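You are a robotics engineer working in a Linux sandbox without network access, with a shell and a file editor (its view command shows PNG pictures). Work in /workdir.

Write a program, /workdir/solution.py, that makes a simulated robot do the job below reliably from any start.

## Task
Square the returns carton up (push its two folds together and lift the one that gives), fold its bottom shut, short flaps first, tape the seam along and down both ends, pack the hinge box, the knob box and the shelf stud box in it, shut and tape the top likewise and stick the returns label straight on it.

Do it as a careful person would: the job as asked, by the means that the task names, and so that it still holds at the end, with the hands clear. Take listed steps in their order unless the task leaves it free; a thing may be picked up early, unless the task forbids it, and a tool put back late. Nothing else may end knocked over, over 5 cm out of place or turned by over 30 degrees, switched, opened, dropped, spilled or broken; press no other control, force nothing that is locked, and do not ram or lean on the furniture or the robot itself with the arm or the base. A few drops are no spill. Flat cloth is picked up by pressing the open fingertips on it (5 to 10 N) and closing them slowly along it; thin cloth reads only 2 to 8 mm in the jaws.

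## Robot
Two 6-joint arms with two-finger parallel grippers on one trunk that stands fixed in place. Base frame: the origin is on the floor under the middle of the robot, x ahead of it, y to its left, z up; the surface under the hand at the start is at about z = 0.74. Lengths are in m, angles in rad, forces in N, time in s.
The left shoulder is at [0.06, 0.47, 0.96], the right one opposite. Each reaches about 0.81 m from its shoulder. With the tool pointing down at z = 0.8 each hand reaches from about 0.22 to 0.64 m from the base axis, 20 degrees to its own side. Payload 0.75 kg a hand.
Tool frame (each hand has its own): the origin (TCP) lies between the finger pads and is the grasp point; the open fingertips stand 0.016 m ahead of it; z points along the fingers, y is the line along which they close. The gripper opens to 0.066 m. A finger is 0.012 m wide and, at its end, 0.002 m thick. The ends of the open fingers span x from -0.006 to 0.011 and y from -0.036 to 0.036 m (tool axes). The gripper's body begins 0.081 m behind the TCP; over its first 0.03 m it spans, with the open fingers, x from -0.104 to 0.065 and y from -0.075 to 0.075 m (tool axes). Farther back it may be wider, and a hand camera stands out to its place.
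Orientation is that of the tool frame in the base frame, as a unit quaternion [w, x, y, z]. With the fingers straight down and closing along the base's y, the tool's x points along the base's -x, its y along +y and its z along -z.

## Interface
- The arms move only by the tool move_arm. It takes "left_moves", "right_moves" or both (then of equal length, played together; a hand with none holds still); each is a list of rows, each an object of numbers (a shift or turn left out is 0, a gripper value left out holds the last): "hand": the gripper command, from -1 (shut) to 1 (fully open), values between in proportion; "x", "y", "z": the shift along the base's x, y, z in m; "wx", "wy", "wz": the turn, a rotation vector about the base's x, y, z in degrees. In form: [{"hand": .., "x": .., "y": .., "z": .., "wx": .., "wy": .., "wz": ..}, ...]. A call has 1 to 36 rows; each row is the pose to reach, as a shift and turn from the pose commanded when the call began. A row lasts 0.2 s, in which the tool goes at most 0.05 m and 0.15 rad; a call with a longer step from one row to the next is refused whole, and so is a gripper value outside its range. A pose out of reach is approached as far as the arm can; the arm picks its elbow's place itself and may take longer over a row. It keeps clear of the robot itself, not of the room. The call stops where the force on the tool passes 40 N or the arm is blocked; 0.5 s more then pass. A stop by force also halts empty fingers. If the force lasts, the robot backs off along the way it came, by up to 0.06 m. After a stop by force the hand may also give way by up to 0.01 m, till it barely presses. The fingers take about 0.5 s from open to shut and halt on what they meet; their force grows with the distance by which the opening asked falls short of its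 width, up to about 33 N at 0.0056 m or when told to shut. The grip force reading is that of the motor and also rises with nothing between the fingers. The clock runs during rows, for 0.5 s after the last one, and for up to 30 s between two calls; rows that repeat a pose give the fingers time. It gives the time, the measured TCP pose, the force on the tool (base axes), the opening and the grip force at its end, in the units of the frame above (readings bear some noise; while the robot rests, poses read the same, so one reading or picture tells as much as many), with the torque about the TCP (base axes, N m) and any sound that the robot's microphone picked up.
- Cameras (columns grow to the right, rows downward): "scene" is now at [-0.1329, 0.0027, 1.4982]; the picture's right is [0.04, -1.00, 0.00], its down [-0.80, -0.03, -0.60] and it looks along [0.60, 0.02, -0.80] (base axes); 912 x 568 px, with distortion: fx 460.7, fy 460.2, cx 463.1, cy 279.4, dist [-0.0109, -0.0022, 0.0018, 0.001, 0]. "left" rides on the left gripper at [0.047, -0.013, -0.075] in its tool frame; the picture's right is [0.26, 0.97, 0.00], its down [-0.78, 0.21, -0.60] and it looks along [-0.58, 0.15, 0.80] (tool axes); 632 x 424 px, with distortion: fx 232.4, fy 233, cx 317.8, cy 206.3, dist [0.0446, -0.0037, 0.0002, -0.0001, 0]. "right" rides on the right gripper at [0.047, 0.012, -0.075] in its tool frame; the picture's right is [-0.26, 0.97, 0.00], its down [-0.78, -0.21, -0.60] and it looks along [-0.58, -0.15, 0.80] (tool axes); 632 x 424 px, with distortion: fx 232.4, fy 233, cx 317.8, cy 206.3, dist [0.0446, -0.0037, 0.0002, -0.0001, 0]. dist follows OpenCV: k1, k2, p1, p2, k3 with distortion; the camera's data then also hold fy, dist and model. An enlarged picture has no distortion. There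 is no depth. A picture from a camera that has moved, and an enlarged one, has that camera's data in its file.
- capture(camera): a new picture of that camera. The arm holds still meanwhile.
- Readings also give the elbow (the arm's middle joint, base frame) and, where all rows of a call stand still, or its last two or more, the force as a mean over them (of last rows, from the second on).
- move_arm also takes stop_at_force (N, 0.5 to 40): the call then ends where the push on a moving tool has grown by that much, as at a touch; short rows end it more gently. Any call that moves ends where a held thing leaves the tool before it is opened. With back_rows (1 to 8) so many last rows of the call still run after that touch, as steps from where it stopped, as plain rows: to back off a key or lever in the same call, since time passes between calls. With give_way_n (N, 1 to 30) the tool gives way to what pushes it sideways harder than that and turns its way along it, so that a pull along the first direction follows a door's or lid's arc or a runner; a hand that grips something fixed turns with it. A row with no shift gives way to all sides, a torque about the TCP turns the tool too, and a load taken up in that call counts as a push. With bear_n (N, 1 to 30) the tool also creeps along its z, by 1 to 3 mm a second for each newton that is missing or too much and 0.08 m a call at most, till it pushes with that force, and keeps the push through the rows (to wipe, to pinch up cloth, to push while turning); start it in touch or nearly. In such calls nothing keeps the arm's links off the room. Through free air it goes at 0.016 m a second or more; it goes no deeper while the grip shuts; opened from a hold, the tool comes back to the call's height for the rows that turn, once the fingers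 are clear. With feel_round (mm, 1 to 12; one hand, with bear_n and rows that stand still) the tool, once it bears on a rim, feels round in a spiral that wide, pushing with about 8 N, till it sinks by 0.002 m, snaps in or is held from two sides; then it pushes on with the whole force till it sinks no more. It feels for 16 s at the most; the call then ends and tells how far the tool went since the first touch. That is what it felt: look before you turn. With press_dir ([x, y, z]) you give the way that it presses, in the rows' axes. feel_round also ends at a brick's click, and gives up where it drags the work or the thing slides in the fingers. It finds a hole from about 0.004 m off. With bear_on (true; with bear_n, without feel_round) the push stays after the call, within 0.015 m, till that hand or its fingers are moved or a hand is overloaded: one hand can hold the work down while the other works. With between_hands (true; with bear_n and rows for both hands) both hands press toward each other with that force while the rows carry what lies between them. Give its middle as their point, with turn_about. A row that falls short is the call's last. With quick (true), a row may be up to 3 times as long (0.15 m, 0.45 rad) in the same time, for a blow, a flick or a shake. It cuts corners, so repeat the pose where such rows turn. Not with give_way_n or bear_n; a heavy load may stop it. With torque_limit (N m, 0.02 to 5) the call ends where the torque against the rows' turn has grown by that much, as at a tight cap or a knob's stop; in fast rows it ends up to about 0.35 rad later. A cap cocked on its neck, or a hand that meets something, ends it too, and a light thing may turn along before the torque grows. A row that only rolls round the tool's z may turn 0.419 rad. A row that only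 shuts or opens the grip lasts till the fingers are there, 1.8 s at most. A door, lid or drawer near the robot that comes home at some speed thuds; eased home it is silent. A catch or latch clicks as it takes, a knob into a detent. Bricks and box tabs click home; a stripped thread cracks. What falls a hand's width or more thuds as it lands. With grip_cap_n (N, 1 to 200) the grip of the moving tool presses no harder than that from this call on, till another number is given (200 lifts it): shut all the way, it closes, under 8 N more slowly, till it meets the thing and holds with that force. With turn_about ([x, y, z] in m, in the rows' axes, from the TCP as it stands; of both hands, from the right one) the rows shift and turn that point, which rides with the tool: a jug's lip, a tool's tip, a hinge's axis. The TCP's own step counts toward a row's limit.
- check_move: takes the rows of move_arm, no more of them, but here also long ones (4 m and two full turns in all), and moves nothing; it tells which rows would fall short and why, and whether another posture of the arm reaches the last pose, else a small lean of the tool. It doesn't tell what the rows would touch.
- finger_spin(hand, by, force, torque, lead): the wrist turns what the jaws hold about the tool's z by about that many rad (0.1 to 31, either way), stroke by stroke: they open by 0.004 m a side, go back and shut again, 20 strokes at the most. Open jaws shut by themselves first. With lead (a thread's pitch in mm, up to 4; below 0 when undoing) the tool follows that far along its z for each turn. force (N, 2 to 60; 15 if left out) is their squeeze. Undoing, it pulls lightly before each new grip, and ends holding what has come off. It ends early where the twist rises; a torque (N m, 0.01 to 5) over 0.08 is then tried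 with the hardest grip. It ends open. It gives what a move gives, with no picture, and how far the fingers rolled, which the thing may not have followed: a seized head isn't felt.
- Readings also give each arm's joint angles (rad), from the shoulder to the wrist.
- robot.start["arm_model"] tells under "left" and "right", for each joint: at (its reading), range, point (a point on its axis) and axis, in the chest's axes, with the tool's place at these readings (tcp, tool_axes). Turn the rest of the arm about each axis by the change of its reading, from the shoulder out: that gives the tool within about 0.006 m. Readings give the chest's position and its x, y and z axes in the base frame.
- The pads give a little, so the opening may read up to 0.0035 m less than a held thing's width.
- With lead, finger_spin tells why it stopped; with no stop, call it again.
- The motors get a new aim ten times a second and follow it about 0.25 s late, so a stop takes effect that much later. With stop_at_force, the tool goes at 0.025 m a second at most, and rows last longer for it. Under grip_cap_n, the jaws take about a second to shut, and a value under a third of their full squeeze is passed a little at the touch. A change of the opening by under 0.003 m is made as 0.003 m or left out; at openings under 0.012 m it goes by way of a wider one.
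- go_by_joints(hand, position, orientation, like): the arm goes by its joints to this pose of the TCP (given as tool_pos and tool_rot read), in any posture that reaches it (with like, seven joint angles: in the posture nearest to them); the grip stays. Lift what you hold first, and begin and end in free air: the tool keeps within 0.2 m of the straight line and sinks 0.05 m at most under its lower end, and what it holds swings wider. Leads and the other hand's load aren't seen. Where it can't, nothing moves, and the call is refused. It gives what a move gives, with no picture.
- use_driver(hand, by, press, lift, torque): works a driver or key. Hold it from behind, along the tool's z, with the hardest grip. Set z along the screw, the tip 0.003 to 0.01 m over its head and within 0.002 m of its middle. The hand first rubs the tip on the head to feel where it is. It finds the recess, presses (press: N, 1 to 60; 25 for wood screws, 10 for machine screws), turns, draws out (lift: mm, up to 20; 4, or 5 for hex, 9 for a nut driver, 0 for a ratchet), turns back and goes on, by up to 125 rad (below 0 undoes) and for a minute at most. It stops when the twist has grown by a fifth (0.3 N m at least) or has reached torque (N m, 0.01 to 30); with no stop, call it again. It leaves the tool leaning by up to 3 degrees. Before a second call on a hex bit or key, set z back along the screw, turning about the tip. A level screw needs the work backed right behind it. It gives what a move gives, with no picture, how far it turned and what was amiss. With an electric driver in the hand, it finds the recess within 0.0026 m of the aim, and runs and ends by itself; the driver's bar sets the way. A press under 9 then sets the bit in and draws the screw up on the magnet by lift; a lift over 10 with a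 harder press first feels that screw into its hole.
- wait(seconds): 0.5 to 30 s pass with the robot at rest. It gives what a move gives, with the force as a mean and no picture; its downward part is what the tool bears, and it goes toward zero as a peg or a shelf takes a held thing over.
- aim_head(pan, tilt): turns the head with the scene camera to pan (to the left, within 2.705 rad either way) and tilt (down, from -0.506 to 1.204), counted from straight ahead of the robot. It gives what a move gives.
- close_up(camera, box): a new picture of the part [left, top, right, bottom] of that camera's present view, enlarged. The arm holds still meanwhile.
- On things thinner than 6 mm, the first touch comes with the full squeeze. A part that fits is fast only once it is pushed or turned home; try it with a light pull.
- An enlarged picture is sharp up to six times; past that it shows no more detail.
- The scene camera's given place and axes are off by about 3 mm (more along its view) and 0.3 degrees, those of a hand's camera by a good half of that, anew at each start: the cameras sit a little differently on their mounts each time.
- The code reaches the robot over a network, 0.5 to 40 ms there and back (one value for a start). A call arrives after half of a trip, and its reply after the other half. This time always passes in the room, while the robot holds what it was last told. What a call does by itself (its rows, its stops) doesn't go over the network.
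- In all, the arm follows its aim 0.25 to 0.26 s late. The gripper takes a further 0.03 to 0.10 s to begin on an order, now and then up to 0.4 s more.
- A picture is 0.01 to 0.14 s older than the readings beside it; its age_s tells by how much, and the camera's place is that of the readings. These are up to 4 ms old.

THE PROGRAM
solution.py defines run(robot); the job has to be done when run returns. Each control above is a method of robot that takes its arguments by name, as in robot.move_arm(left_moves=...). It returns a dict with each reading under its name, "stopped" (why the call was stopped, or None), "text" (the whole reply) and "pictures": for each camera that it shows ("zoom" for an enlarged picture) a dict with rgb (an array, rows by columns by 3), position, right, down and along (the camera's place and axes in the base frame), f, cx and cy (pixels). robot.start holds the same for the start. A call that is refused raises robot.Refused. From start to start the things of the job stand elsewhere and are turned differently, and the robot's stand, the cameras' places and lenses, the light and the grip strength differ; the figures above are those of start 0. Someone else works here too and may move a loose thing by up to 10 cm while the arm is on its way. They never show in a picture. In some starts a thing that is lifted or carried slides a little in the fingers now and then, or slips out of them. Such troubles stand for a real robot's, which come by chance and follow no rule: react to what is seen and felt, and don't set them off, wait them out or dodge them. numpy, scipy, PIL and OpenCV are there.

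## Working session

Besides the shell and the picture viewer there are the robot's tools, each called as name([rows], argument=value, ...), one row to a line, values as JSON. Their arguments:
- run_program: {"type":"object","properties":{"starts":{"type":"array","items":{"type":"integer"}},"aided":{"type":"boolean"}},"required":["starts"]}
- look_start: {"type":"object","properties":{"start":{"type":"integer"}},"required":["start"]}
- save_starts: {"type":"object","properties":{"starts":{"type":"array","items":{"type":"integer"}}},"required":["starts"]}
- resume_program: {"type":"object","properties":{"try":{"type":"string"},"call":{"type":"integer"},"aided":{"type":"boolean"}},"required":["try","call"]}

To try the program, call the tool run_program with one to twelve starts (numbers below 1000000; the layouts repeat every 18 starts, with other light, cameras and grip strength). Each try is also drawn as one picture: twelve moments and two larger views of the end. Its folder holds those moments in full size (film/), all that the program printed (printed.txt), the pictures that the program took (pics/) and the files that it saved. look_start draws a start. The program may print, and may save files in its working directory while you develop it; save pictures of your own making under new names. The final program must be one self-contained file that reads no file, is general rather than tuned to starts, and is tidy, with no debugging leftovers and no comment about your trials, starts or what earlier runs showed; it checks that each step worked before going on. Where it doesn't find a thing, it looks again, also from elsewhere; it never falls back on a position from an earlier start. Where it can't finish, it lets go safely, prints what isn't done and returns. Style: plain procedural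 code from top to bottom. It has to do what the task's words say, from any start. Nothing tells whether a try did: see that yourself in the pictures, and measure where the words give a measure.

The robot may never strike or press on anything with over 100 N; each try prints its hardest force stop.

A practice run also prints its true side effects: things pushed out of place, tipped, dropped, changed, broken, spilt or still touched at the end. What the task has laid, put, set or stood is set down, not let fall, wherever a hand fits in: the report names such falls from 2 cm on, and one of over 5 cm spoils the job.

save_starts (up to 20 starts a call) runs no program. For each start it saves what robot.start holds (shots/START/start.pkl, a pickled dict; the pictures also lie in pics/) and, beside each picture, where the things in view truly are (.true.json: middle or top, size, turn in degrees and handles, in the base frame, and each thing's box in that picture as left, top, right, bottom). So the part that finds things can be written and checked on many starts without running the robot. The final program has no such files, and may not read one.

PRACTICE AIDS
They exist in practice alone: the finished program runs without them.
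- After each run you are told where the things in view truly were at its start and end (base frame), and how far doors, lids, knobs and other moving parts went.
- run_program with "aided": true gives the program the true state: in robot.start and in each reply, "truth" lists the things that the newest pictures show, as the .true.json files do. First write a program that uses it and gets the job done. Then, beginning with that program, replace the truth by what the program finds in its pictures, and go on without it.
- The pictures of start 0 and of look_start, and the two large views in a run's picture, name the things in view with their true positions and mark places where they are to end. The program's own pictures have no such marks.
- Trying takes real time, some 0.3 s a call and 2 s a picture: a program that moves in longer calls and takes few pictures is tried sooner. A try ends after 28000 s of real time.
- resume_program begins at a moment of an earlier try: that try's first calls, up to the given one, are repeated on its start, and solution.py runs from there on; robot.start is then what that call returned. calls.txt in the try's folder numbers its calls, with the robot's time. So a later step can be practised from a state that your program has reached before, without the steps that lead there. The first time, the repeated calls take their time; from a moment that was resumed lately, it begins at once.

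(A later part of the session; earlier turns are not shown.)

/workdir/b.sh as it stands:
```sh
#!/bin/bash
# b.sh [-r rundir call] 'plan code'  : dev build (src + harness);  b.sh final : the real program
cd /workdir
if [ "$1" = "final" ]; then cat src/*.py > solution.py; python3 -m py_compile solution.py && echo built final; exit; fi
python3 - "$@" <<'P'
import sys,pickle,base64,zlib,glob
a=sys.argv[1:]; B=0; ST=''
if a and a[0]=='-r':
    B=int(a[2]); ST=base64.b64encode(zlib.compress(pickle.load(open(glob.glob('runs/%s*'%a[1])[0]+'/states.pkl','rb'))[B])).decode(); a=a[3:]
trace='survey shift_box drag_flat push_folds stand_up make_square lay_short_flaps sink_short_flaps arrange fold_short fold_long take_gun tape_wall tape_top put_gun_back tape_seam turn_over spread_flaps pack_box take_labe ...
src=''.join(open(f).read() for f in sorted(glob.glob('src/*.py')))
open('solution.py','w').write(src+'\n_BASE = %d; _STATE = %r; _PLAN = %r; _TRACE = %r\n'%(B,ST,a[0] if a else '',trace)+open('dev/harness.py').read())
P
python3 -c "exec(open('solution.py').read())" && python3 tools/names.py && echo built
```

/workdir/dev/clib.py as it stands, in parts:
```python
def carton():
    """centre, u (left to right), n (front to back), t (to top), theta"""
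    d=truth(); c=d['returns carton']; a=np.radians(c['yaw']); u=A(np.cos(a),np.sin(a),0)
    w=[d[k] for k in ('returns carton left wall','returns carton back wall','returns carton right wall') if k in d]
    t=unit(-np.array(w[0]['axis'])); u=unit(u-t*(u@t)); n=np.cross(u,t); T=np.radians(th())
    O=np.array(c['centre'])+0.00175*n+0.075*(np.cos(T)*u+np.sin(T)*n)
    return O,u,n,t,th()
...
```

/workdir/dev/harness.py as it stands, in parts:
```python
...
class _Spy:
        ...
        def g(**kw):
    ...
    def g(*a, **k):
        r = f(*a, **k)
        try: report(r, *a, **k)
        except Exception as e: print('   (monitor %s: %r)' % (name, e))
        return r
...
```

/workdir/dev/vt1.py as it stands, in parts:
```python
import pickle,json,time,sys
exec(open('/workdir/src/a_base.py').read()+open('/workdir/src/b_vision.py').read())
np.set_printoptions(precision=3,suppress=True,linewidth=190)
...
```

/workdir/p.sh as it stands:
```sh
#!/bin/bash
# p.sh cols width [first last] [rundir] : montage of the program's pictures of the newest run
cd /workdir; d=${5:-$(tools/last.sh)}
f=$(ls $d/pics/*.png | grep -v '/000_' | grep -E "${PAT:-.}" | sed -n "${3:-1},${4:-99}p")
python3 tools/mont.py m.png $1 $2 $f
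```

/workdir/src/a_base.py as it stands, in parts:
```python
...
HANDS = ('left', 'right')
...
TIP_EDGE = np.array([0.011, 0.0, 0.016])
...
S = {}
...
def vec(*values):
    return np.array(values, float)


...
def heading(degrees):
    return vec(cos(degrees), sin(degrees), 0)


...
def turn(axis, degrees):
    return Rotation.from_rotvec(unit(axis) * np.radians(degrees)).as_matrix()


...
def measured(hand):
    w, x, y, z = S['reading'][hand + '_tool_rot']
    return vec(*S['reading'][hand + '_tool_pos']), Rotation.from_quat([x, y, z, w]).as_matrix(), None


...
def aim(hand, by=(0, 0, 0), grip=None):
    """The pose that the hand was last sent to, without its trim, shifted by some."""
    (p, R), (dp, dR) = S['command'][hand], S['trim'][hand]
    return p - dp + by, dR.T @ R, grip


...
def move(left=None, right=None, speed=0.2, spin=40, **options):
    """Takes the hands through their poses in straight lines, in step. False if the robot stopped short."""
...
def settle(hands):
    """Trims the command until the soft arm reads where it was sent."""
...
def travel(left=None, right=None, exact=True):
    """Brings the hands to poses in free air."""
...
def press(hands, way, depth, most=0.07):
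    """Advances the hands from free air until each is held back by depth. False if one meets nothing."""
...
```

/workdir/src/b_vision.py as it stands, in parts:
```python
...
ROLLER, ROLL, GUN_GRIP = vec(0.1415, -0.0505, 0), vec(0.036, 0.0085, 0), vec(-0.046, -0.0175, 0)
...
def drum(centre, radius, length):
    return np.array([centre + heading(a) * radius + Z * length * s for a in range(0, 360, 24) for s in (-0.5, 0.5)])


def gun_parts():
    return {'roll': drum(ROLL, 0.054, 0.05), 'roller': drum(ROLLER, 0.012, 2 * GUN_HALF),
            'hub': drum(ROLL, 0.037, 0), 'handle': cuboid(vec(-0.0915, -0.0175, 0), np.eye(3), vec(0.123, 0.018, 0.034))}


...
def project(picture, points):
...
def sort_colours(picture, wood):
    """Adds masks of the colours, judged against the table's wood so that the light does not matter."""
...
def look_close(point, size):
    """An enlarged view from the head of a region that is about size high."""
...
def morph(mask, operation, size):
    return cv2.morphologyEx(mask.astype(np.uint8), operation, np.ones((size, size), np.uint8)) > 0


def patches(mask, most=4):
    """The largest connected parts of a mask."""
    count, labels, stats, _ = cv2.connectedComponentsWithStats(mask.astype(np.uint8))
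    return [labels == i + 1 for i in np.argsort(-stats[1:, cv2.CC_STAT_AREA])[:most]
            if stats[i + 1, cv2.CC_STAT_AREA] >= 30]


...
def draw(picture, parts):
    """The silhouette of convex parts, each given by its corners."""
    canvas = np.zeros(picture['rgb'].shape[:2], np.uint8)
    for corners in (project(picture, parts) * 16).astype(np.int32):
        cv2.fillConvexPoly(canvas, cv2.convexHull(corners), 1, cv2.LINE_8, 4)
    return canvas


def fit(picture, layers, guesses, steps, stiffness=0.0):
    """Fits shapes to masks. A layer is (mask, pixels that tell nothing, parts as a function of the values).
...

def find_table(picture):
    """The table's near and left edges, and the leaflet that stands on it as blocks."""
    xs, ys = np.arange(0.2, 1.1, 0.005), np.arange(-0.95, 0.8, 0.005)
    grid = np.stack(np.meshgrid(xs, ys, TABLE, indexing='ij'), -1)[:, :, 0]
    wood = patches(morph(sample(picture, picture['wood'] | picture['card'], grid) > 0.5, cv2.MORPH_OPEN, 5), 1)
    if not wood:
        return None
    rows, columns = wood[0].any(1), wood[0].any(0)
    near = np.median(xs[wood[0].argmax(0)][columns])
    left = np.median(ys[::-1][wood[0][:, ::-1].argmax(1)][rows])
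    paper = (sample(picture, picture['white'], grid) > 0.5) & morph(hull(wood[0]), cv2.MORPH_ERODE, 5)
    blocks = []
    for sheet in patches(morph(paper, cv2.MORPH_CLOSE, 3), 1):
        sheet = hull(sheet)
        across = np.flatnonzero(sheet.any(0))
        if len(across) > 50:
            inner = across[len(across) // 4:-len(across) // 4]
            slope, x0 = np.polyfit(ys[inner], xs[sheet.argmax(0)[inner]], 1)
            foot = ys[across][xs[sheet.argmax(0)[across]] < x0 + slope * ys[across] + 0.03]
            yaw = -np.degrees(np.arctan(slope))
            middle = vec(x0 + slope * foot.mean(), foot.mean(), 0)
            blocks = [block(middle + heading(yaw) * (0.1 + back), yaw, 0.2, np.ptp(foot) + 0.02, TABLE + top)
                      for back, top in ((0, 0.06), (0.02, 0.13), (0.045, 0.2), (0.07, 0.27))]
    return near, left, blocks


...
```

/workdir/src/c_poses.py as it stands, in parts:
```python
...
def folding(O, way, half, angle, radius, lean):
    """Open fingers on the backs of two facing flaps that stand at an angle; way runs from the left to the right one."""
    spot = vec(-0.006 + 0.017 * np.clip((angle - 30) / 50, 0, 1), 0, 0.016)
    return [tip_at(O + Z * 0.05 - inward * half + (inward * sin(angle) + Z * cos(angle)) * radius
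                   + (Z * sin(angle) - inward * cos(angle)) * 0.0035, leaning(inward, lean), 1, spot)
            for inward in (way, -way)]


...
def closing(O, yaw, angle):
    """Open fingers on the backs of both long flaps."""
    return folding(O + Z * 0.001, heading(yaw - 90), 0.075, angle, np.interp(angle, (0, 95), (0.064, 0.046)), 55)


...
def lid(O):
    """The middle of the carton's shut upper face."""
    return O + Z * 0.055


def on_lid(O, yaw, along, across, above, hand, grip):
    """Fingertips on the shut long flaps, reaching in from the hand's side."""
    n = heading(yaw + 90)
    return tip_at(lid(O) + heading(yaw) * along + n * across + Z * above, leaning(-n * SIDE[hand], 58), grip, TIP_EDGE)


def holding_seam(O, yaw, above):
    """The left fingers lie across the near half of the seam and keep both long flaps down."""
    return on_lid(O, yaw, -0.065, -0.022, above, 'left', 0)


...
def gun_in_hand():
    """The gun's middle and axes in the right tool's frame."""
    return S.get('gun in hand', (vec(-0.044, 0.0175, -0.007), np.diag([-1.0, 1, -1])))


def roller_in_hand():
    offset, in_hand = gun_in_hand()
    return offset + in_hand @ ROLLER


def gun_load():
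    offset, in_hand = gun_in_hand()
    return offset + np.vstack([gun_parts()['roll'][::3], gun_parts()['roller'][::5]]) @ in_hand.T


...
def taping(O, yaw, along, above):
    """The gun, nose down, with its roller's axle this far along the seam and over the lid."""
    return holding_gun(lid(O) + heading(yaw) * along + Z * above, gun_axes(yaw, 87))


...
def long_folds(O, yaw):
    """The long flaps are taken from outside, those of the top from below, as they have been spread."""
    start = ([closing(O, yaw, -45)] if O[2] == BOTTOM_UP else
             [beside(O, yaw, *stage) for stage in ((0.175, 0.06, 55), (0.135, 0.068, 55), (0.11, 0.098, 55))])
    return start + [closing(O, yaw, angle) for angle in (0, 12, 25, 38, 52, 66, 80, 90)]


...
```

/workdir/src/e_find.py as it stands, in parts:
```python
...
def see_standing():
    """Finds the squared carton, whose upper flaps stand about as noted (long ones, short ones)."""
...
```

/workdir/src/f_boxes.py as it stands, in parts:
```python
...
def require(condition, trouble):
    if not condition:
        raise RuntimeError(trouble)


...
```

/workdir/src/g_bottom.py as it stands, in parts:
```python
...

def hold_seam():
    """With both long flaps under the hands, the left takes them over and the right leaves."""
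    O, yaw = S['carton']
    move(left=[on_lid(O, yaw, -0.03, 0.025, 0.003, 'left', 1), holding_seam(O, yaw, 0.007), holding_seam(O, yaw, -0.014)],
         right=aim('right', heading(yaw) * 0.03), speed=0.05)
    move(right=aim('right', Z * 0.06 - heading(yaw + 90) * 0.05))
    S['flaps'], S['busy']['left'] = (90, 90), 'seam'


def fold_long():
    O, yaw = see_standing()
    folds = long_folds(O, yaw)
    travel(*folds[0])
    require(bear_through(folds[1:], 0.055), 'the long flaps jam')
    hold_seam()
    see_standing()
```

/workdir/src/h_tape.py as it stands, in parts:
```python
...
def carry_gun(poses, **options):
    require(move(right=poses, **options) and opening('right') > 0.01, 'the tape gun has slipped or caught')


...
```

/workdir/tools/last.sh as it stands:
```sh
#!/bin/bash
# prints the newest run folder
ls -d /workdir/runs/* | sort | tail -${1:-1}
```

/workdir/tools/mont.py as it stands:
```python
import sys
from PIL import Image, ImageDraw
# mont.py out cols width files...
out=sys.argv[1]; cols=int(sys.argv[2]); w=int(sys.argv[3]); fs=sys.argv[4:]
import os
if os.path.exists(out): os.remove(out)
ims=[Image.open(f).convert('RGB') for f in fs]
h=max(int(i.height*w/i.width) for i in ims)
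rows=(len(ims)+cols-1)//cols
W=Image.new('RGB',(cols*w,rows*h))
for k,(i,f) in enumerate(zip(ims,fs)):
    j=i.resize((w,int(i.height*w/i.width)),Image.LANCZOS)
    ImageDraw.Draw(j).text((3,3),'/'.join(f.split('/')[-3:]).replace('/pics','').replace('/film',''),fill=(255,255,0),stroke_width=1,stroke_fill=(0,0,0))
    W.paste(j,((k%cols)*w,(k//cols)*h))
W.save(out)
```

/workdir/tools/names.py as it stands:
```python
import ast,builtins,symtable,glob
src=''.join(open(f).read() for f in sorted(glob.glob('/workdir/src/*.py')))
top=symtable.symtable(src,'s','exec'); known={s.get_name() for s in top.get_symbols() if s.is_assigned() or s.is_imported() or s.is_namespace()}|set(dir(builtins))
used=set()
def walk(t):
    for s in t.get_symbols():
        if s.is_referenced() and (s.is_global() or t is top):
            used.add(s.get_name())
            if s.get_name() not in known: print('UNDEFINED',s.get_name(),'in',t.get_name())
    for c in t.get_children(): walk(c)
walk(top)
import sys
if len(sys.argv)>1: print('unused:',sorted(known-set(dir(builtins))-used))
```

resume_program(try="082_start0", call=170, aided=true)

```text
start 0: the program ran to its end; ended at 349 s after 36 calls; force stops 0; side effects: rt carton back is still touched; rt gun is still touched; rt carton back bottom is still touched; picture: runs/083_start0/film.png
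truly, at the start (base frame, m): returns carton middle [0.375, -0.132, 0.742], turned -90.0 degrees; hinge box middle [0.338, 0.208, 0.759], turned -56.0 degrees; returns carton inside top [0.331, -0.133, 0.818], turned -90.0 degrees; knob box middle [0.325, 0.058, 0.759], turned 24.0 degrees; shelf stud box middle [0.531, 0.038, 0.754], turned 117.0 degrees; returns label middle [0.523, 0.204, 0.815], turned -117.0 degrees; returns carton left wall middle [0.375, -0.097, 0.748], turned to 2.0 degrees (shut 90.0, open 0.0); returns carton left bottom flap middle [0.29, -0.098, 0.748], turned to 0.0 degrees (shut 90.0, open 0.0); returns carton front bottom flap middle [0.287, -0.133, 0.742], turned to 0.0 degrees (shut 90.0, open 0.0); label feeder middle [0.546, 0.193, 0.777], turned -117.0 degrees; returns carton left top flap middle [0.46, -0.097, 0.748], turned to 0.0 degrees (shut 90.0, open 0.0); returns carton front top flap middle [0.464, -0.132, 0.742], turned to 0.0 degrees (shut 90.0, open 0.0); returns carton back wall middle [0.376, -0.282, 0.751], turned to 178.0 degrees (shut 90.0, open 0.0); returns carton back bottom flap middle [0.288, -0.283, 0.751], turned to 0.0 degrees (shut 90.0, open 0.0); returns carton back top flap middle [0.465, -0.282, 0.751], turned to 0.0 degrees (shut 90.0, open 0.0)
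truly, at the end (base frame, m): returns carton middle [0.349, -0.129, 0.866], turned -15.0 degrees; hinge box middle [0.337, 0.245, 0.759], turned -151.0 degrees; returns carton inside top [0.368, -0.055, 0.911], turned -15.0 degrees; knob box middle [0.294, 0.341, 0.759], turned -150.0 degrees; shelf stud box middle [0.593, 0.322, 0.754], turned 149.0 degrees; returns label middle [0.523, 0.204, 0.815], turned -117.0 degrees; returns carton left bottom flap middle [0.296, -0.035, 0.911], turned to 93.9 degrees (shut 90.0, open 0.0); returns carton back bottom flap middle [0.376, -0.016, 0.917], turned to 90.5 degrees (shut 90.0, open 0.0); returns carton front bottom flap middle [0.354, -0.109, 0.949], turned to 32.5 degrees (shut 90.0, open 0.0); blue tape gun middle [0.548, -0.086, 1.081], turned 58.0 degrees; returns carton right bottom flap middle [0.438, -0.074, 0.912], turned to 92.2 degrees (shut 90.0, open 0.0); returns carton left wall middle [0.259, -0.025, 0.866], turned to 90.9 degrees (shut 90.0, open 0.0); returns carton back wall middle [0.385, 0.021, 0.866], turned to 89.1 degrees (shut 90.0, open 0.0); returns carton right wall middle [0.475, -0.083, 0.866], turned to 90.9 degrees (shut 90.0, open 0.0); returns carton front top flap middle [0.349, -0.127, 0.778], turned to 2.9 degrees (shut 90.0, open 0.0); returns carton left top flap middle [0.258, -0.025, 0.782], turned to -1.3 degrees (shut 90.0, open 0.0)
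truly, parts that move: returns carton left wall turns from 90 (shut) to 0 (open) degrees: 2 at the start, 2 to 92.4 on the way, 90.9 at the end; returns carton left bottom flap turns from 90 (shut) to 0 (open) degrees: 0 at the start, 0 to 153.2 on the way, 93.9 at the end; returns carton front bottom flap turns from 90 (shut) to 0 (open) degrees: 0 at the start, 0 to 67.6 on the way, 32.5 at the end; returns carton left top flap turns from 90 (shut) to 0 (open) degrees: 0 at the start, -1.3 to 0 on the way, -1.3 at the end; returns carton front top flap turns from 90 (shut) to 0 (open) degrees: 0 at the start, -3.2 to 4.3 on the way, 2.9 at the end; returns carton back wall turns from 90 (shut) to 0 (open) degrees: 178 at the start, 87.6 to 178 on the way, 89.1 at the end; returns carton back bottom flap turns from 90 (shut) to 0 (open) degrees: 0 at the start, 0 to 90.5 on the way, 90.5 at the end; returns carton back top flap turns from 90 (shut) to 0 (open) degrees: 0 at the start, -0.6 to 5.1 on the way, 0 at the end
0.985] lag[ 1  0 12] F[2 2 0] o66
   carton #184 [ 0.373 -0.055] -13.5 [] m0.90 err [ 0. -2.] 0.5  th92.4 bb=90 fb=35 ft=4 lb=94 rb=92 
MARK 184 fold_long t=325 real=23 O[ 0.373 -0.053  0.866] y-14.0 t[-0. -0. -1.] th92.4 bb=90 fb=35 ft=4 lb=94 rb=92 
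   gun [ 0.503 -0.544] 9 no truth 1
    #187 l[ 0.342 -0.06   0.928] lag[-13   1 -17] F[ 3 -1  6] o33 r[ 0.46  -0.568  0.827] lag[ 2 -1  5] F[0 0 2] o46
    #188 l[ 0.342 -0.06   0.928] lag[-13   1 -17] F[2 0 7] o33 r[ 0.459 -0.567  0.827] lag[ 6 -2  9] F[-2  1  0] o46
    #189 l[ 0.342 -0.06   0.928] lag[-13   1 -17] F[ 3 -1  7] o33 r[ 0.461 -0.567  0.829] lag[ 7 -4 12] F[-2  0 -1] o46
    #190 l[ 0.342 -0.06   0.928] lag[-13   1 -17] F[2 0 7] o33 r[ 0.468 -0.57   0.768] lag[ 0 -1  3] F[0 0 1] o46
    #191 l[ 0.342 -0.06   0.928] lag[-13   1 -17] F[ 3  1 10] o33 r[ 0.463 -0.569  0.761] lag[-1 -1  4] F[0 0 1] o46
    #192 l[ 0.342 -0.06   0.928] lag[-13   1 -17] F[3 0 7] o33 r[ 0.462 -0.569  0.761] lag[ 0 -2  4] F[2 1 5] o22
    #193 l[ 0.342 -0.06   0.928] lag[-13   1 -17] F[3 2 9] o33 r[ 0.492 -0.542  0.955] lag[ 6 -5 25] F[ 3 -2 -7] o22
MARK 193 take_gun t=341 real=48 O[ 0.372 -0.053  0.866] y-14.0 t[-0. -0. -1.] th92.4 bb=90 fb=35 ft=4 lb=94 rb=92 
    #194 l[ 0.339 -0.061  0.928] lag[-10   2 -17] F[1 1 7] o33 r[ 0.469 -0.064  1.16 ] lag[ 2  2 22] F[ 3  2 -3] o22
    #195 l[ 0.339 -0.061  0.928] lag[-10   2 -17] F[2 1 8] o33 r[ 0.467 -0.068  1.16 ] lag[ 2  1 30] F[ 6  2 -3] o22
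    #196 l[ 0.339 -0.061  0.928] lag[-10   2 -17] F[1 0 8] o33 r[ 0.465 -0.07   1.165] lag[ 4  1 33] F[ 2  2 -6] o22
MARK 196 hover t=346 real=57 O[ 0.368 -0.055  0.866] y-15.0 t[-0. -0. -1.] th90.9 bb=90 fb=32 lb=94 rb=92 
{'name': 'blue tape gun', 'centre': [0.478, -0.071, 1.12], 'size': [0.307, 0.125, 0.058], 'yaw': 57.0, 'tilt': 96, 'foot_top_z': [0.961, 1.278], 'handles': [[0.456, -0.077, 1.212]]}
    #200 l[ 0.339 -0.061  0.928] lag[-10   2 -17] F[2 0 6] o33 r[ 0.537 -0.085  1.13 ] lag[ 3  4 22] F[-5 -3 -4] o22
    #201 l[ 0.339 -0.061  0.928] lag[-10   2 -17] F[2 1 8] o33 r[ 0.536 -0.084  1.135] lag[ 1  3 25] F[ 3  1 -3] o22
    #202 l[ 0.339 -0.061  0.928] lag[-10   2 -17] F[2 0 7] o33 r[ 0.535 -0.085  1.128] lag[ 2  3 34] F[ 6  2 -4] o22
MARK 202 hover t=349 real=66 O[ 0.368 -0.055  0.866] y-15.0 t[-0. -0. -1.] th90.9 bb=90 fb=32 lb=94 rb=92 
{'name': 'blue tape gun', 'centre': [0.548, -0.086, 1.081], 'size': [0.307, 0.125, 0.058], 'yaw': 58.0, 'tilt': 95, 'foot_top_z': [0.924, 1.239], 'handles': [[0.526, -0.091, 1.174]]}
```

```bash
cd /workdir && head -16 runs/083_start0/printed.txt | cut -c1-170; ls runs/083_start0/pics | tr '\n' ' '; PAT='zoom|right' ./p.sh 3 420 2 9
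```

```text
   carton #171 [ 0.393 -0.069] -16.5 [ 0.  2. 86. 91.] m0.96 err [-1. -2.] 0.5  th87.4 lb=93 rb=92 
    th87.4 lb=93 rb=92  #172 l[0.432 0.061 0.968] lag[ 0  4 -4] F[-4  3  0] o66 r[ 0.354 -0.203  0.957] lag[0 1 7] F[3 1 0] o66
    th87.4 lb=93 rb=92  #173 l[0.433 0.064 0.962] lag[-1  5 -2] F[ 2 -2  0] o66 r[ 0.355 -0.203  0.963] lag[-2  1  8] F[3 1 0] o66
    th87.4 lb=93 rb=92  #174 l[0.421 0.026 0.984] lag[-1  1 -2] F[-4  4  0] o66 r[ 0.362 -0.163  0.984] lag[3 4 8] F[-2 -2 -1] o66
    th87.4 bb=4 fb=5 lb=93 rb=92  #175 l[0.426 0.017 0.981] lag[-10  -6  -1] F[-3  5  0] o66 r[ 0.372 -0.152  0.98 ] lag[ 0  8 10] F[-3 -6  0] o66
    th87.4 bb=13 fb=15 lb=93 rb=92  #176 l[0.429 0.01  0.977] lag[-23 -16  -2] F[-2  9  2] o66 r[ 0.378 -0.142  0.976] lag[-4 13  9] F[-4 -8  2] o66
    th87.4 bb=35 fb=32 lb=93 rb=92  #177 l[ 0.42  -0.007  0.971] lag[-29 -19  -2] F[ 0 10  1] o66 r[ 0.38  -0.127  0.971] lag[-6 14  9] F[-4 -9  2] o66
    th87.4 bb=54 fb=48 lb=93 rb=92  #178 l[ 0.413 -0.02   0.965] lag[-32 -20  -3] F[-1 10  4] o66 r[ 0.382 -0.117  0.963] lag[-8 17  9] F[ -2 -10   3] o66
    th87.4 bb=74 bt=4 fb=54 lb=93 rb=92  #179 l[ 0.394 -0.041  0.959] lag[-20  -9  -6] F[-2  6  2] o66 r[ 0.383 -0.104  0.96 ] lag[-8 14  5] F[-3 -6  5] o66
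    th87.5 bb=69 bt=5 fb=55 ft=-3 lb=93 rb=92  #180 l[ 0.381 -0.051  0.953] lag[ -2   2 -11] F[-5  8  6] o66 r[ 0.382 -0.095  0.958] lag[-6  8 -5] F[-4 -8 12] o66
    th88.4 bb=76 bt=4 fb=60 ft=-3 lb=93 rb=92  #181 l[ 0.388 -0.046  0.946] lag[  7   9 -16] F[-8  7 10] o65 r[ 0.385 -0.092  0.953] lag[ -8   0 -16] F[ 0 -2 14] o66
    th92.4 bb=90 bt=4 fb=68 ft=-3 lb=94 rb=92  #182 l[ 0.373 -0.041  0.927] lag[-44 -18 -16] F[ 6 10 11] o33 r[ 0.398 -0.094  0.947] lag[  7  -7 -10] F[-10  -9  15] o65
    th92.4 bb=90 fb=35 ft=4 lb=94 rb=92  #183 l[ 0.342 -0.06   0.928] lag[-13   1 -17] F[2 1 9] o33 r[ 0.391 -0.149  0.985] lag[ 1  0 12] F[2 2 0] o66
   carton #184 [ 0.373 -0.055] -13.5 [] m0.90 err [ 0. -2.] 0.5  th92.4 bb=90 fb=35 ft=4 lb=94 rb=92 
MARK 184 fold_long t=325 real=23 O[ 0.373 -0.053  0.866] y-14.0 t[-0. -0. -1.] th92.4 bb=90 fb=35 ft=4 lb=94 rb=92 
   gun [ 0.503 -0.544] 9 no truth 1
206_zoom.json 206_zoom.png 207_zoom.json 207_zoom.png 221_zoom.json 221_zoom.png 222_zoom.json 222_zoom.png 223_zoom.json 223_zoom.png 235_scene.json 235_scene.png 236_zoom.json 236_zoom.png 237_right.json 237_right.png 241_scene.json 241_scene.png 242_zoom.json 242_zoom.png 243_right.json 243_right.png 244_zoom.json 244_zoom.png 
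```

View /workdir/m.png

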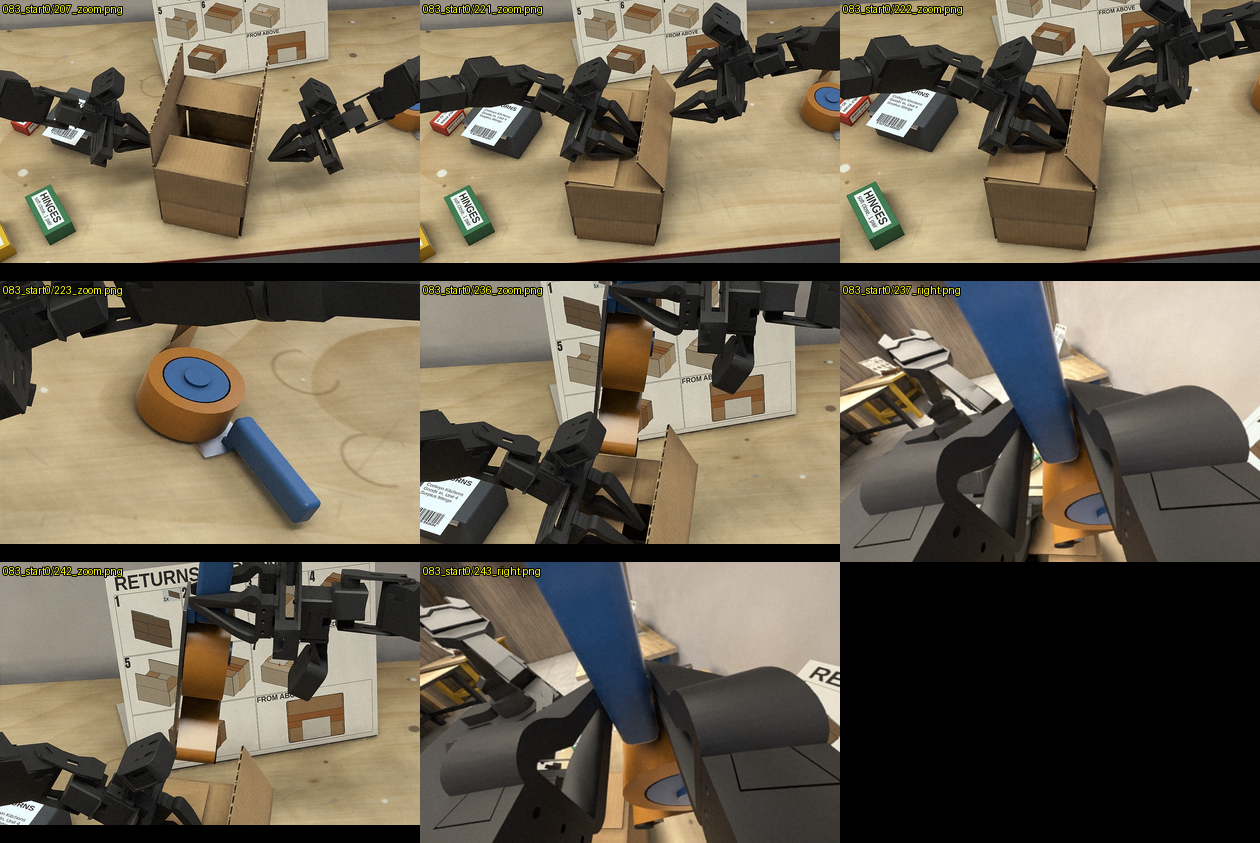

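```bash
cd /workdir && python3 - <<'P'
p='src/c_poses.py'; s=open(p).read()
s=s.replace('''    return folding(O + Z * 0.001, heading(yaw - 90), 0.075, angle, np.interp(angle, (0, 95), (0.064, 0.046)), 55)''',
'''    return folding(O + Z * 0.001 - heading(yaw) * 0.025, heading(yaw - 90), 0.075, angle, 0.064 - angle * 1e-4, 55)''')
s=s.replace("for angle in (0, 12, 25, 38, 52, 66, 80, 90)]","for angle in (0, 12, 25, 38, 52, 65, 78, 90, 96)]")
open(p,'w').write(s)
p='src/g_bottom.py'; s=open(p).read()
a=s.index("def hold_seam"); b=s.index("def fold_long")
s=s[:a]+'''def over_lid(hand):
    """How high the lower edge of the fingertips is over the shut carton."""
    p, R, _ = measured(hand)
    return (p + R @ TIP_EDGE - lid(S['carton'][0]))[2]


def hold_seam():
    """With both long flaps under the hands, the left takes them over and the right leaves."""
    O, yaw = S['carton']
    S['trim']['left'] = S['trim']['left'][0] * Z * 0.5, S['trim']['left'][1]
    move(left=[on_lid(O, yaw, -0.06, 0.022, 0.006, 'left', 0), holding_seam(O, yaw, 0.016)],
         right=aim('right', heading(yaw) * 0.05), speed=0.05)
    move(left=holding_seam(O, yaw, -0.018), speed=0.05)
    move(right=aim('right', Z * 0.06 - heading(yaw + 90) * 0.05))
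    S['flaps'], S['busy']['left'] = (90, 90), 'seam'


'''+s[b:]
s=s.replace("    hold_seam()\n    see_standing()","    require(max(map(over_lid, HANDS)) < 0.012, 'the long flaps have not come down')\n    hold_seam()\n    see_standing()")
open(p,'w').write(s)
p='src/b_vision.py'; s=open(p).read()
s=s.replace('''def find_table(picture):''','''def find_hanging_gun(picture, middle, R):
    """Corrects the middle and axes of the gun in the hand for a slip, a shift aside and a swing; None if it is not there."""
    parts = gun_parts()

    def pose(slip, aside, swing):
        swung = R @ turn(Y, swing)
        return middle + R @ (GUN_GRIP + X * slip + Z * aside) - swung @ GUN_GRIP, swung

    placed = lambda part: lambda *values: [pose(*values)[0] + parts[part] @ pose(*values)[1].T]
    layers = []
    for colour, part in (('blue', 'handle'), ('orange', 'roll')):
        near = morph(draw(picture, placed(part)(0, 0, 0)), cv2.MORPH_DILATE, 15)
        found = [mask for mask in patches(morph(picture[colour], cv2.MORPH_OPEN, 5)) if (mask & near).any()]
        if not found:
            return None
        layers.append((np.any(found, axis=0) if colour == 'blue' else found[0], picture['dark'] | picture['white'], placed(part)))
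    values, match = fit(picture, layers, [(0, 0, swing) for swing in (0, -20, -10, 10, 20)], (0.01, 0.005, 4), vec(0.005, 0, 0))
    return pose(*values) if match > 0.6 else None


def find_table(picture):''')
open(p,'w').write(s)
P
cat > dev/vt3.py <<'P'
import pickle,sys,glob
exec(''.join(open(f).read() for f in sorted(glob.glob('/workdir/src/*.py'))))
np.set_printoptions(precision=3,suppress=True,linewidth=190)
def load(run):
    out=[]
    for d in sorted(glob.glob('/workdir/runs/%s*/pics.pkl'%run)):
        for n,pic,T,St,rd in pickle.load(open(d,'rb')):
            pic=dict(pic)
            for k in ('position','right','down','along'): pic[k]=np.asarray(pic[k],float)
            if 'dist' not in pic: pic.update(rgb=cv2.resize(pic['rgb'],None,fx=0.5,fy=0.5,interpolation=cv2.INTER_AREA),f=pic['f']/2,cx=pic['cx']/2-0.25,cy=pic['cy']/2-0.25)
            out.append((n,sort_colours(pic,St['wood']),T,St,rd))
    return out
def masks(pic):
    m=np.zeros_like(pic['rgb'])
    for k,c in (('card',(120,80,40)),('wood',(200,190,150)),('white',(255,255,255)),('dark',(70,70,70)),('orange',(255,128,0)),('blue',(0,0,255)),('green',(0,200,0)),('yellow',(255,255,0)),('red',(255,0,0))): m[pic[k]]=c
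    return m
def outline(img,pic,parts,c=(255,0,255)):
    for p in parts: cv2.polylines(img,[cv2.convexHull(project(pic,p).astype(np.int32))],True,c,1)
    return img
def save(rows,name='/workdir/m.png'):
    w=max(sum(i.shape[1] for i in r) for r in rows)
    rows=[np.hstack([np.pad(i,((0,max(j.shape[0] for j in r)-i.shape[0]),(0,0),(0,0))) for i in r]) for r in rows]
    cv2.imwrite(name,np.vstack([np.pad(r,((0,0),(0,w-r.shape[1]),(0,0))) for r in rows])[...,::-1])
P
cat > dev/t.py <<'P'
exec(open('/workdir/dev/vt3.py').read())
rows=[]
for n,pic,T,St,rd in load('083'):
    if n in (198,204):
        S.update(St,reading=rd); p,R,_=measured('right'); o,ih=gun_in_hand(); r=find_hanging_gun(pic,p+R@o,R@ih); g=T.get('blue tape gun')
        print(n,pic['rgb'].shape,p+R@o,r[0],g['centre'],'roller',p+R@roller_in_hand(),r[0]+r[1]@ROLLER)
        rows+=[outline(pic['rgb'].copy(),pic,[r[0]+q@r[1].T for q in gun_parts().values()]),masks(pic)]
save([rows[:2],rows[2:]])
P
python3 dev/t.py
```

```text
198 (286, 456, 3) [ 0.482 -0.081  1.122] [ 0.484 -0.077  1.106] [0.478, -0.071, 1.12] roller [ 0.439 -0.071  0.979] [ 0.444 -0.052  0.964]
204 (286, 456, 3) [ 0.552 -0.096  1.085] [ 0.553 -0.092  1.07 ] [0.548, -0.086, 1.081] roller [ 0.508 -0.088  0.942] [ 0.513 -0.069  0.927]
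```

View /workdir/m.png

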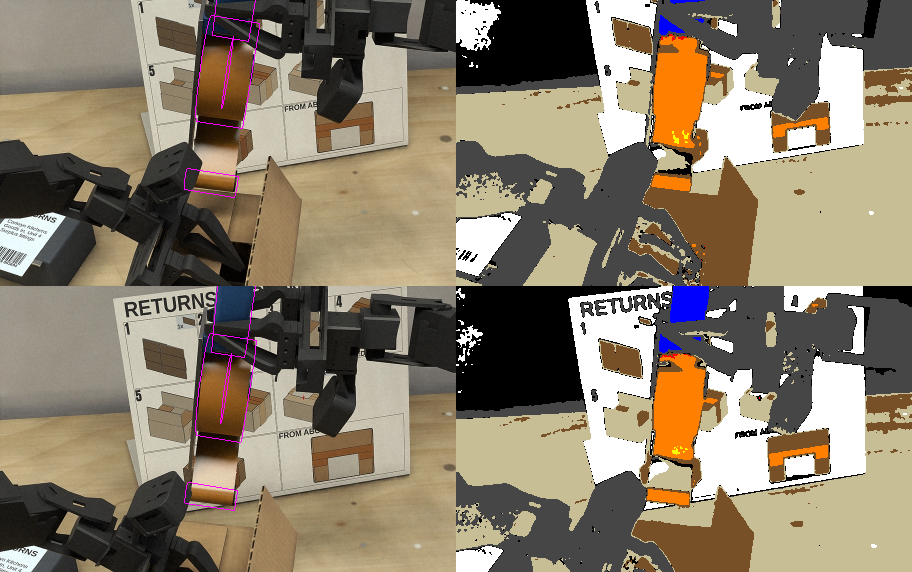

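```bash
cd /workdir && python3 - <<'P'
p='src/b_vision.py'; s=open(p).read()
a=s.index("    parts = gun_parts()\n\n    def pose(slip"); b=s.index("def find_table")
s=s[:a]+'''    def pose(slip, aside, swing):
        swung = R @ turn(Y, swing)
        return middle + R @ (GUN_GRIP + X * slip + Z * aside) - swung @ GUN_GRIP, swung

    placed = lambda part: lambda *values: [pose(*values)[0] + part @ pose(*values)[1].T]
    tape = np.vstack([gun_parts()['roll'], drum(ROLLER, 0.012, 0.05)])
    layers = []
    for colour, part in (('blue', gun_parts()['handle']), ('orange', tape)):
        near = morph(draw(picture, placed(part)(0, 0, 0)), cv2.MORPH_DILATE, 15)
        found = [mask for mask in patches(morph(picture[colour], cv2.MORPH_OPEN, 3), 8) if near[mask].mean() > 0.3]
        if not found:
            return None
        layers.append((np.any(found, axis=0), picture['dark'], placed(part)))
    values, match = fit(picture, layers, [(0, 0, swing) for swing in (0, -20, -10, 10, 20)], (0.01, 0.005, 4), vec(0.005, 0, 0))
    return pose(*values) if match > 0.5 else None


'''+s[b:]
open(p,'w').write(s)
P
python3 dev/t.py
cat > src/i_tape.py <<'E'


def sight_gun():
    p, R, _ = measured('right')
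    offset, in_hand = gun_in_hand()
    found = find_hanging_gun(look_close(p + R @ offset, 0.36), p + R @ offset, R @ in_hand)
    require(found, 'the tape gun is not in the hand')
    S['gun in hand'] = R.T @ (found[0] - p), R.T @ found[1]
    S['load']['right'] = gun_load()


def roller_place():
    """How far along the seam and over the lid the roller's axle is read to be."""
    (O, yaw), (p, R, _) = S['carton'], measured('right')
    at = p + R @ roller_in_hand() - lid(O)
    return at @ heading(yaw), at[2]


def feel_lid():
    """Brings the roller over the seam and touches the lid; gives the height at which its axle then reads."""
    O, yaw = S['carton']
    travel(right=taping(O, yaw, 0.07, 0.05))
    sight_gun()
    carry_gun(taping(O, yaw, 0.07, 0.035), speed=0.08)
    settle(['right'])
    sight_gun()
    carry_gun(taping(O, yaw, 0.07, 0.03), speed=0.08)
    require(press(['right'], -Z, 0.012, 0.06), 'the roller has not met the lid')
    return roller_place()[1]


def tape_wall(level):
    """Rolls tape down the far wall; gives how far along the seam the axle reads there."""
    O, yaw = S['carton']
    u = heading(yaw)
    carry_gun([taping(O, yaw, 0.07, level + 0.02), taping(O, yaw, 0.145, level + 0.02),
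               taping(O, yaw, 0.145, level - 0.026)], speed=0.1)
    settle(['right'])
    require(press(['right'], -u, 0.018, 0.06), 'the roller has not met the far wall')
    wall = roller_place()[0]
    carry_gun(aim('right', -Z * 0.04), speed=0.025)
    carry_gun([taping(O, yaw, 0.15, level - 0.06), taping(O, yaw, 0.15, level + 0.02)], speed=0.1)
    return wall


def tape_top(level, start):
    """Rolls tape along the far half of the seam."""
    O, yaw = S['carton']
    carry_gun(taping(O, yaw, start, level + 0.015), speed=0.1)
    settle(['right'])
    require(press(['right'], -Z, 0.022, 0.06), 'the roller has not met the lid')
    carry_gun(aim('right', -heading(yaw) * (start + 0.008)), speed=0.03)
    carry_gun(aim('right', Z * 0.07 + heading(yaw) * 0.03), speed=0.1)
E
./b.sh -r 082 170 'V["verbose"]=2; fold_long(); V["verbose"]=0; V["keep"]=1; take_gun(); V["verbose"]=1
level=feel_lid(); print(level, gun_in_hand()[0], cs()); wall=tape_wall(level); print(wall); O,yaw=see_standing(); tape_top(level,0.098); peek(0.25, lid(O)); V["verbose"]=0; put_gun_back(); peek(0.25, lid(O))'
```

```text
198 (286, 456, 3) [ 0.482 -0.081  1.122] [ 0.483 -0.076  1.112] [0.478, -0.071, 1.12] roller [ 0.439 -0.071  0.979] [ 0.445 -0.046  0.97 ]
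204 (286, 456, 3) [ 0.552 -0.096  1.085] [ 0.553 -0.091  1.076] [0.548, -0.086, 1.081] roller [ 0.508 -0.088  0.942] [ 0.513 -0.067  0.933]
built
```

resume_program(try="082_start0", call=170, aided=true)

```text
start 0: the program ran to its end; ended at 391 s after 64 calls; force stops 0; side effects: rt carton front bottom is still touched; picture: runs/084_start0/film.png
truly, at the start (base frame, m): returns carton middle [0.375, -0.132, 0.742], turned -90.0 degrees; hinge box middle [0.338, 0.208, 0.759], turned -56.0 degrees; returns carton inside top [0.331, -0.133, 0.818], turned -90.0 degrees; knob box middle [0.325, 0.058, 0.759], turned 24.0 degrees; shelf stud box middle [0.531, 0.038, 0.754], turned 117.0 degrees; returns label middle [0.523, 0.204, 0.815], turned -117.0 degrees; returns carton left wall middle [0.375, -0.097, 0.748], turned to 2.0 degrees (shut 90.0, open 0.0); returns carton left bottom flap middle [0.29, -0.098, 0.748], turned to 0.0 degrees (shut 90.0, open 0.0); returns carton front bottom flap middle [0.287, -0.133, 0.742], turned to 0.0 degrees (shut 90.0, open 0.0); label feeder middle [0.546, 0.193, 0.777], turned -117.0 degrees; returns carton left top flap middle [0.46, -0.097, 0.748], turned to 0.0 degrees (shut 90.0, open 0.0); returns carton front top flap middle [0.464, -0.132, 0.742], turned to 0.0 degrees (shut 90.0, open 0.0); returns carton back wall middle [0.376, -0.282, 0.751], turned to 178.0 degrees (shut 90.0, open 0.0); returns carton back bottom flap middle [0.288, -0.283, 0.751], turned to 0.0 degrees (shut 90.0, open 0.0); returns carton back top flap middle [0.465, -0.282, 0.751], turned to 0.0 degrees (shut 90.0, open 0.0)
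truly, at the end (base frame, m): returns carton middle [0.368, -0.13, 0.866], turned -15.0 degrees; hinge box middle [0.337, 0.245, 0.759], turned -151.0 degrees; returns carton inside top [0.388, -0.056, 0.911], turned -15.0 degrees; knob box middle [0.294, 0.341, 0.759], turned -150.0 degrees; shelf stud box middle [0.593, 0.322, 0.754], turned 149.0 degrees; returns label middle [0.523, 0.204, 0.815], turned -117.0 degrees; returns carton left bottom flap middle [0.319, -0.039, 0.911], turned to 93.2 degrees (shut 90.0, open 0.0); returns carton front bottom flap middle [0.378, -0.093, 0.917], turned to 90.4 degrees (shut 90.0, open 0.0); returns carton back bottom flap middle [0.403, -0.02, 0.917], turned to 89.8 degrees (shut 90.0, open 0.0); returns carton left wall middle [0.282, -0.028, 0.866], turned to 87.7 degrees (shut 90.0, open 0.0); returns carton right bottom flap middle [0.462, -0.074, 0.912], turned to 91.7 degrees (shut 90.0, open 0.0); returns carton back wall middle [0.413, 0.017, 0.866], turned to 92.3 degrees (shut 90.0, open 0.0); returns carton left top flap middle [0.282, -0.028, 0.782], turned to -1.3 degrees (shut 90.0, open 0.0); returns carton front top flap middle [0.368, -0.129, 0.778], turned to 2.0 degrees (shut 90.0, open 0.0); returns carton back top flap middle [0.413, 0.016, 0.778], turned to 0.7 degrees (shut 90.0, open 0.0); blue tape gun middle [0.498, -0.539, 0.769], turned 11.0 degrees
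truly, parts that move: returns carton left wall turns from 90 (shut) to 0 (open) degrees: 2 at the start, 2 to 87.7 on the way, 87.7 at the end; returns carton left bottom flap turns from 90 (shut) to 0 (open) degrees: 0 at the start, 0 to 93.2 on the way, 93.2 at the end; returns carton front bottom flap turns from 90 (shut) to 0 (open) degrees: 0 at the start, 0 to 90.4 on the way, 90.4 at the end; returns carton left top flap turns from 90 (shut) to 0 (open) degrees: 0 at the start, -1.3 to 0 on the way, -1.3 at the end; returns carton front top flap turns from 90 (shut) to 0 (open) degrees: 0 at the start, -1 to 3 on the way, 2 at the end; returns carton back wall turns from 90 (shut) to 0 (open) degrees: 178 at the start, 92.3 to 178 on the way, 92.3 at the end; returns carton back bottom flap turns from 90 (shut) to 0 (open) degrees: 0 at the start, 0 to 90.3 on the way, 89.8 at the end; returns carton back top flap turns from 90 (shut) to 0 (open) degrees: 0 at the start, 0 to 4.1 on the way, 0.7 at the end
 0.017 -0.007] O[ 0.391 -0.058  0.866] y-15.0 t[-0. -0. -1.] th87.4 bb=90 fb=90 lb=93 rb=92 
    #208 l[ 0.33  -0.071  0.935] lag[ -3   8 -22] F[-2  2 11] o33 r[ 0.556 -0.101  1.087] lag[ 4  3 16] F[ 0  1 -2] o22
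    #209 l[ 0.33  -0.071  0.935] lag[ -3   8 -22] F[-2  1 11] o33 r[ 0.554 -0.102  1.074] lag[ 3  8 29] F[ 3  2 -4] o22
    #210 l[ 0.33  -0.071  0.935] lag[ -3   8 -22] F[-2  0 11] o33 r[ 0.542 -0.103  1.07 ] lag[-4 14 33] F[ 8  1 -6] o22
    #211 l[ 0.33  -0.071  0.936] lag[ -3   8 -22] F[-2  0 11] o33 r[ 0.538 -0.105  1.071] lag[-10  19  32] F[ 8  2 -5] o22
    #212 l[ 0.33  -0.071  0.936] lag[ -3   8 -22] F[-2  1 11] o33 r[ 0.537 -0.105  1.072] lag[-12  20  32] F[ 8  0 -5] o22
    #213 l[ 0.33  -0.071  0.935] lag[ -3   8 -22] F[-2  0 10] o33 r[ 0.532 -0.107  1.051] lag[-12  19  13] F[ 5  0 -2] o22
    #214 l[ 0.33  -0.071  0.935] lag[ -3   8 -22] F[ 0  1 11] o33 r[ 0.566 -0.101  1.107] lag[ 7  4 41] F[ 0  0 -7] o22
MARK 214 tape_wall t=364 real=67 O[ 0.391 -0.058  0.866] y-15.0 t[-0. -0. -1.] th87.4 bb=81 fb=90 lb=93 rb=92 
0.12651750552065405
   carton #215 [ 0.392 -0.061] -14.8 [] m0.92 err [ 1. -3.] 0.2  th87.4 bb=81 fb=90 lb=93 rb=92 
    #216 l[ 0.33  -0.071  0.936] lag[ -3   8 -22] F[-1  1 11] o33 r[ 0.53  -0.102  1.114] lag[-14  19  31] F[ 9  0 -5] o22
    #217 l[ 0.33  -0.071  0.935] lag[ -3   8 -22] F[-1  0 12] o33 r[ 0.502 -0.076  1.131] lag[-5  8 30] F[ 4  3 -5] o22
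    #218 l[ 0.33  -0.071  0.935] lag[ -3   8 -22] F[0 1 9] o33 r[ 0.504 -0.081  1.13 ] lag[ 4  1 30] F[ 4  2 -4] o22
    #219 l[ 0.33  -0.071  0.935] lag[ -3   8 -22] F[-1  0  9] o33 r[ 0.504 -0.081  1.13 ] lag[ 4  1 22] F[ 5  2 -1] o22
    #220 l[ 0.33  -0.071  0.935] lag[ -3   8 -22] F[0 1 9] o33 r[ 0.5   -0.083  1.123] lag[3 0 8] F[0 1 1] o22
    #221 l[ 0.33  -0.071  0.935] lag[ -3   8 -22] F[-1  0 10] o33 r[ 0.499 -0.084  1.118] lag[4 1 5] F[0 0 2] o22
    #222 l[ 0.33  -0.071  0.935] lag[ -3   8 -22] F[-1  1 10] o33 r[ 0.5   -0.084  1.118] lag[ 3 -1  0] F[ 0 -1  5] o22
    #223 l[ 0.319 -0.076  0.935] lag[  8  13 -22] F[-6  3 11] o33 r[ 0.423 -0.076  1.116] lag[-29  18   3] F[ 8 -2  6] o22
    #224 l[ 0.322 -0.075  0.936] lag[  5  11 -22] F[-2  2 11] o33 r[ 0.434 -0.066  1.152] lag[-1 10 36] F[ 2 -1 -8] o22
MARK 224 tape_top t=375 real=83 O[ 0.391 -0.057  0.866] y-15.0 t[-0. -0. -1.] th87.7 bb=90 fb=90 lb=93 rb=92 
   gun [ 0.5   -0.542] 10 no truth 1
MARK 232 put_gun_back t=391 real=102 O[ 0.391 -0.057  0.866] y-15.0 t[-0. -0. -1.] th87.7 bb=90 fb=90 lb=93 rb=92
```

```bash
cd /workdir && head -34 runs/084_start0/printed.txt | cut -c1-150 | sed -n '9,34p'; PAT='zoom' ./p.sh 3 420 4 11
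```

```text
    th87.4 bb=57 fb=50 lb=93 rb=92  #179 l[ 0.386 -0.021  0.968] lag[-26 -14  -3] F[-1 10  4] o66 r[ 0.358 -0.103  0.967] lag[-5 13  9] F[-4 -9  3] o6
    th87.4 bb=70 bt=3 fb=59 lb=93 rb=92  #180 l[ 0.375 -0.035  0.962] lag[-20  -8  -6] F[0 6 4] o66 r[ 0.36  -0.093  0.961] lag[-5 12  7] F[-2 -8  3] 
    th87.4 bb=78 bt=4 fb=71 lb=93 rb=92  #181 l[ 0.371 -0.04   0.953] lag[-16  -5  -8] F[-1  5  4] o66 r[ 0.362 -0.087  0.952] lag[-6 11  5] F[-4 -7  
    th87.5 bb=84 bt=3 fb=79 lb=93 rb=92  #182 l[ 0.371 -0.042  0.945] lag[-12   0 -14] F[1 4 6] o66 r[ 0.363 -0.082  0.945] lag[-7  6  0] F[ 0 -4  6] 
    th87.5 bb=90 fb=86 lb=93 rb=92  #183 l[ 0.371 -0.042  0.937] lag[ -7   5 -16] F[0 0 6] o66 r[ 0.359 -0.08   0.938] lag[-4  0 -3] F[-1  0  6] o66
    th87.5 bb=69 fb=90 lb=93 rb=92  #184 l[ 0.33  -0.063  0.952] lag[-3 -1 -4] F[-3  4  2] o33 r[ 0.4   -0.094  0.934] lag[ 3 -1  1] F[-2 -2  6] o66
    th87.5 bb=81 fb=90 lb=93 rb=92  #185 l[ 0.33  -0.071  0.935] lag[ -3   7 -22] F[-2  2 10] o33 r[ 0.402 -0.095  0.934] lag[1 1 1] F[-1 -2  6] o66
    th87.5 bb=81 fb=90 lb=93 rb=92  #186 l[ 0.33  -0.071  0.935] lag[ -3   7 -22] F[ 0  1 10] o33 r[ 0.389 -0.142  0.984] lag[-1  0 11] F[2 2 0] o66
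   carton #187 [ 0.392 -0.061] -14.8 [] m0.91 err [ 1. -3.] 0.2  th87.5 bb=81 fb=90 lb=93 rb=92 
MARK 187 fold_long t=328 real=19 O[ 0.391 -0.059  0.866] y-15.0 t[-0. -0. -1.] th87.5 bb=81 fb=90 lb=93 rb=92 
   gun [ 0.502 -0.544] 9 no truth 1
MARK 193 take_gun t=342 real=36 O[ 0.391 -0.058  0.866] y-15.0 t[-0. -0. -1.] th87.4 bb=81 fb=90 lb=93 rb=92 
    #194 l[ 0.33  -0.071  0.935] lag[ -3   8 -22] F[ 0  1 12] o33 r[ 0.488 -0.074  1.151] lag[ 1  2 21] F[ 2  1 -3] o22
    #195 l[ 0.33  -0.071  0.935] lag[ -3   8 -22] F[ 0  1 11] o33 r[ 0.486 -0.076  1.148] lag[ 3  1 31] F[ 5  4 -4] o22
    #196 l[ 0.33  -0.071  0.935] lag[ -3   8 -22] F[-1  1 11] o33 r[ 0.482 -0.078  1.157] lag[ 5  0 32] F[ 4  2 -4] o22
    #198 l[ 0.33  -0.071  0.935] lag[ -3   8 -22] F[-1  1 11] o33 r[ 0.479 -0.08   1.153] lag[ 4  1 22] F[ 3  1 -2] o22
    #199 l[ 0.33  -0.071  0.935] lag[ -3   8 -22] F[-1  1 11] o33 r[ 0.48  -0.081  1.151] lag[ 4  1 15] F[ 1  0 -2] o22
    #200 l[ 0.33  -0.071  0.935] lag[ -3   8 -22] F[ 0  1 10] o33 r[ 0.483 -0.081  1.141] lag[ 4  1 18] F[-1  0 -4] o22
    #202 l[ 0.33  -0.071  0.935] lag[ -3   8 -22] F[-1  1 10] o33 r[ 0.484 -0.081  1.14 ] lag[ 5  3 14] F[ 0  1 -2] o22
    #203 l[ 0.33  -0.071  0.935] lag[ -3   8 -22] F[-1  1 10] o33 r[ 0.483 -0.081  1.131] lag[ 5  3 14] F[ 0  0 -2] o22
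    #204 l[ 0.33  -0.071  0.935] lag[ -3   8 -22] F[ 0  0 11] o33 r[ 0.483 -0.082  1.125] lag[4 1 8] F[0 1 1] o22
    #205 l[ 0.33  -0.071  0.935] lag[ -3   8 -22] F[-1  1 10] o33 r[ 0.483 -0.082  1.121] lag[4 1 7] F[0 1 1] o22
    #206 l[ 0.33  -0.071  0.935] lag[ -3   8 -22] F[-1  0 10] o33 r[ 0.484 -0.082  1.116] lag[4 0 7] F[0 0 1] o22
    #207 l[ 0.33  -0.071  0.935] lag[ -3   8 -22] F[-1  1 10] o33 r[ 0.483 -0.083  1.115] lag[4 0 3] F[ 0 -1  4] o22
0.006577635568638218 [-0.044  0.017 -0.007] O[ 0.391 -0.058  0.866] y-15.0 t[-0. -0. -1.] th87.4 bb=90 fb=90 lb=93 rb=92 
    #208 l[ 0.33  -0.071  0.935] lag[ -3   8 -22] F[-2  2 11] o33 r[ 0.556 -0.101  1.087] lag[ 4  3 16] F[ 0  1 -2] o22
```

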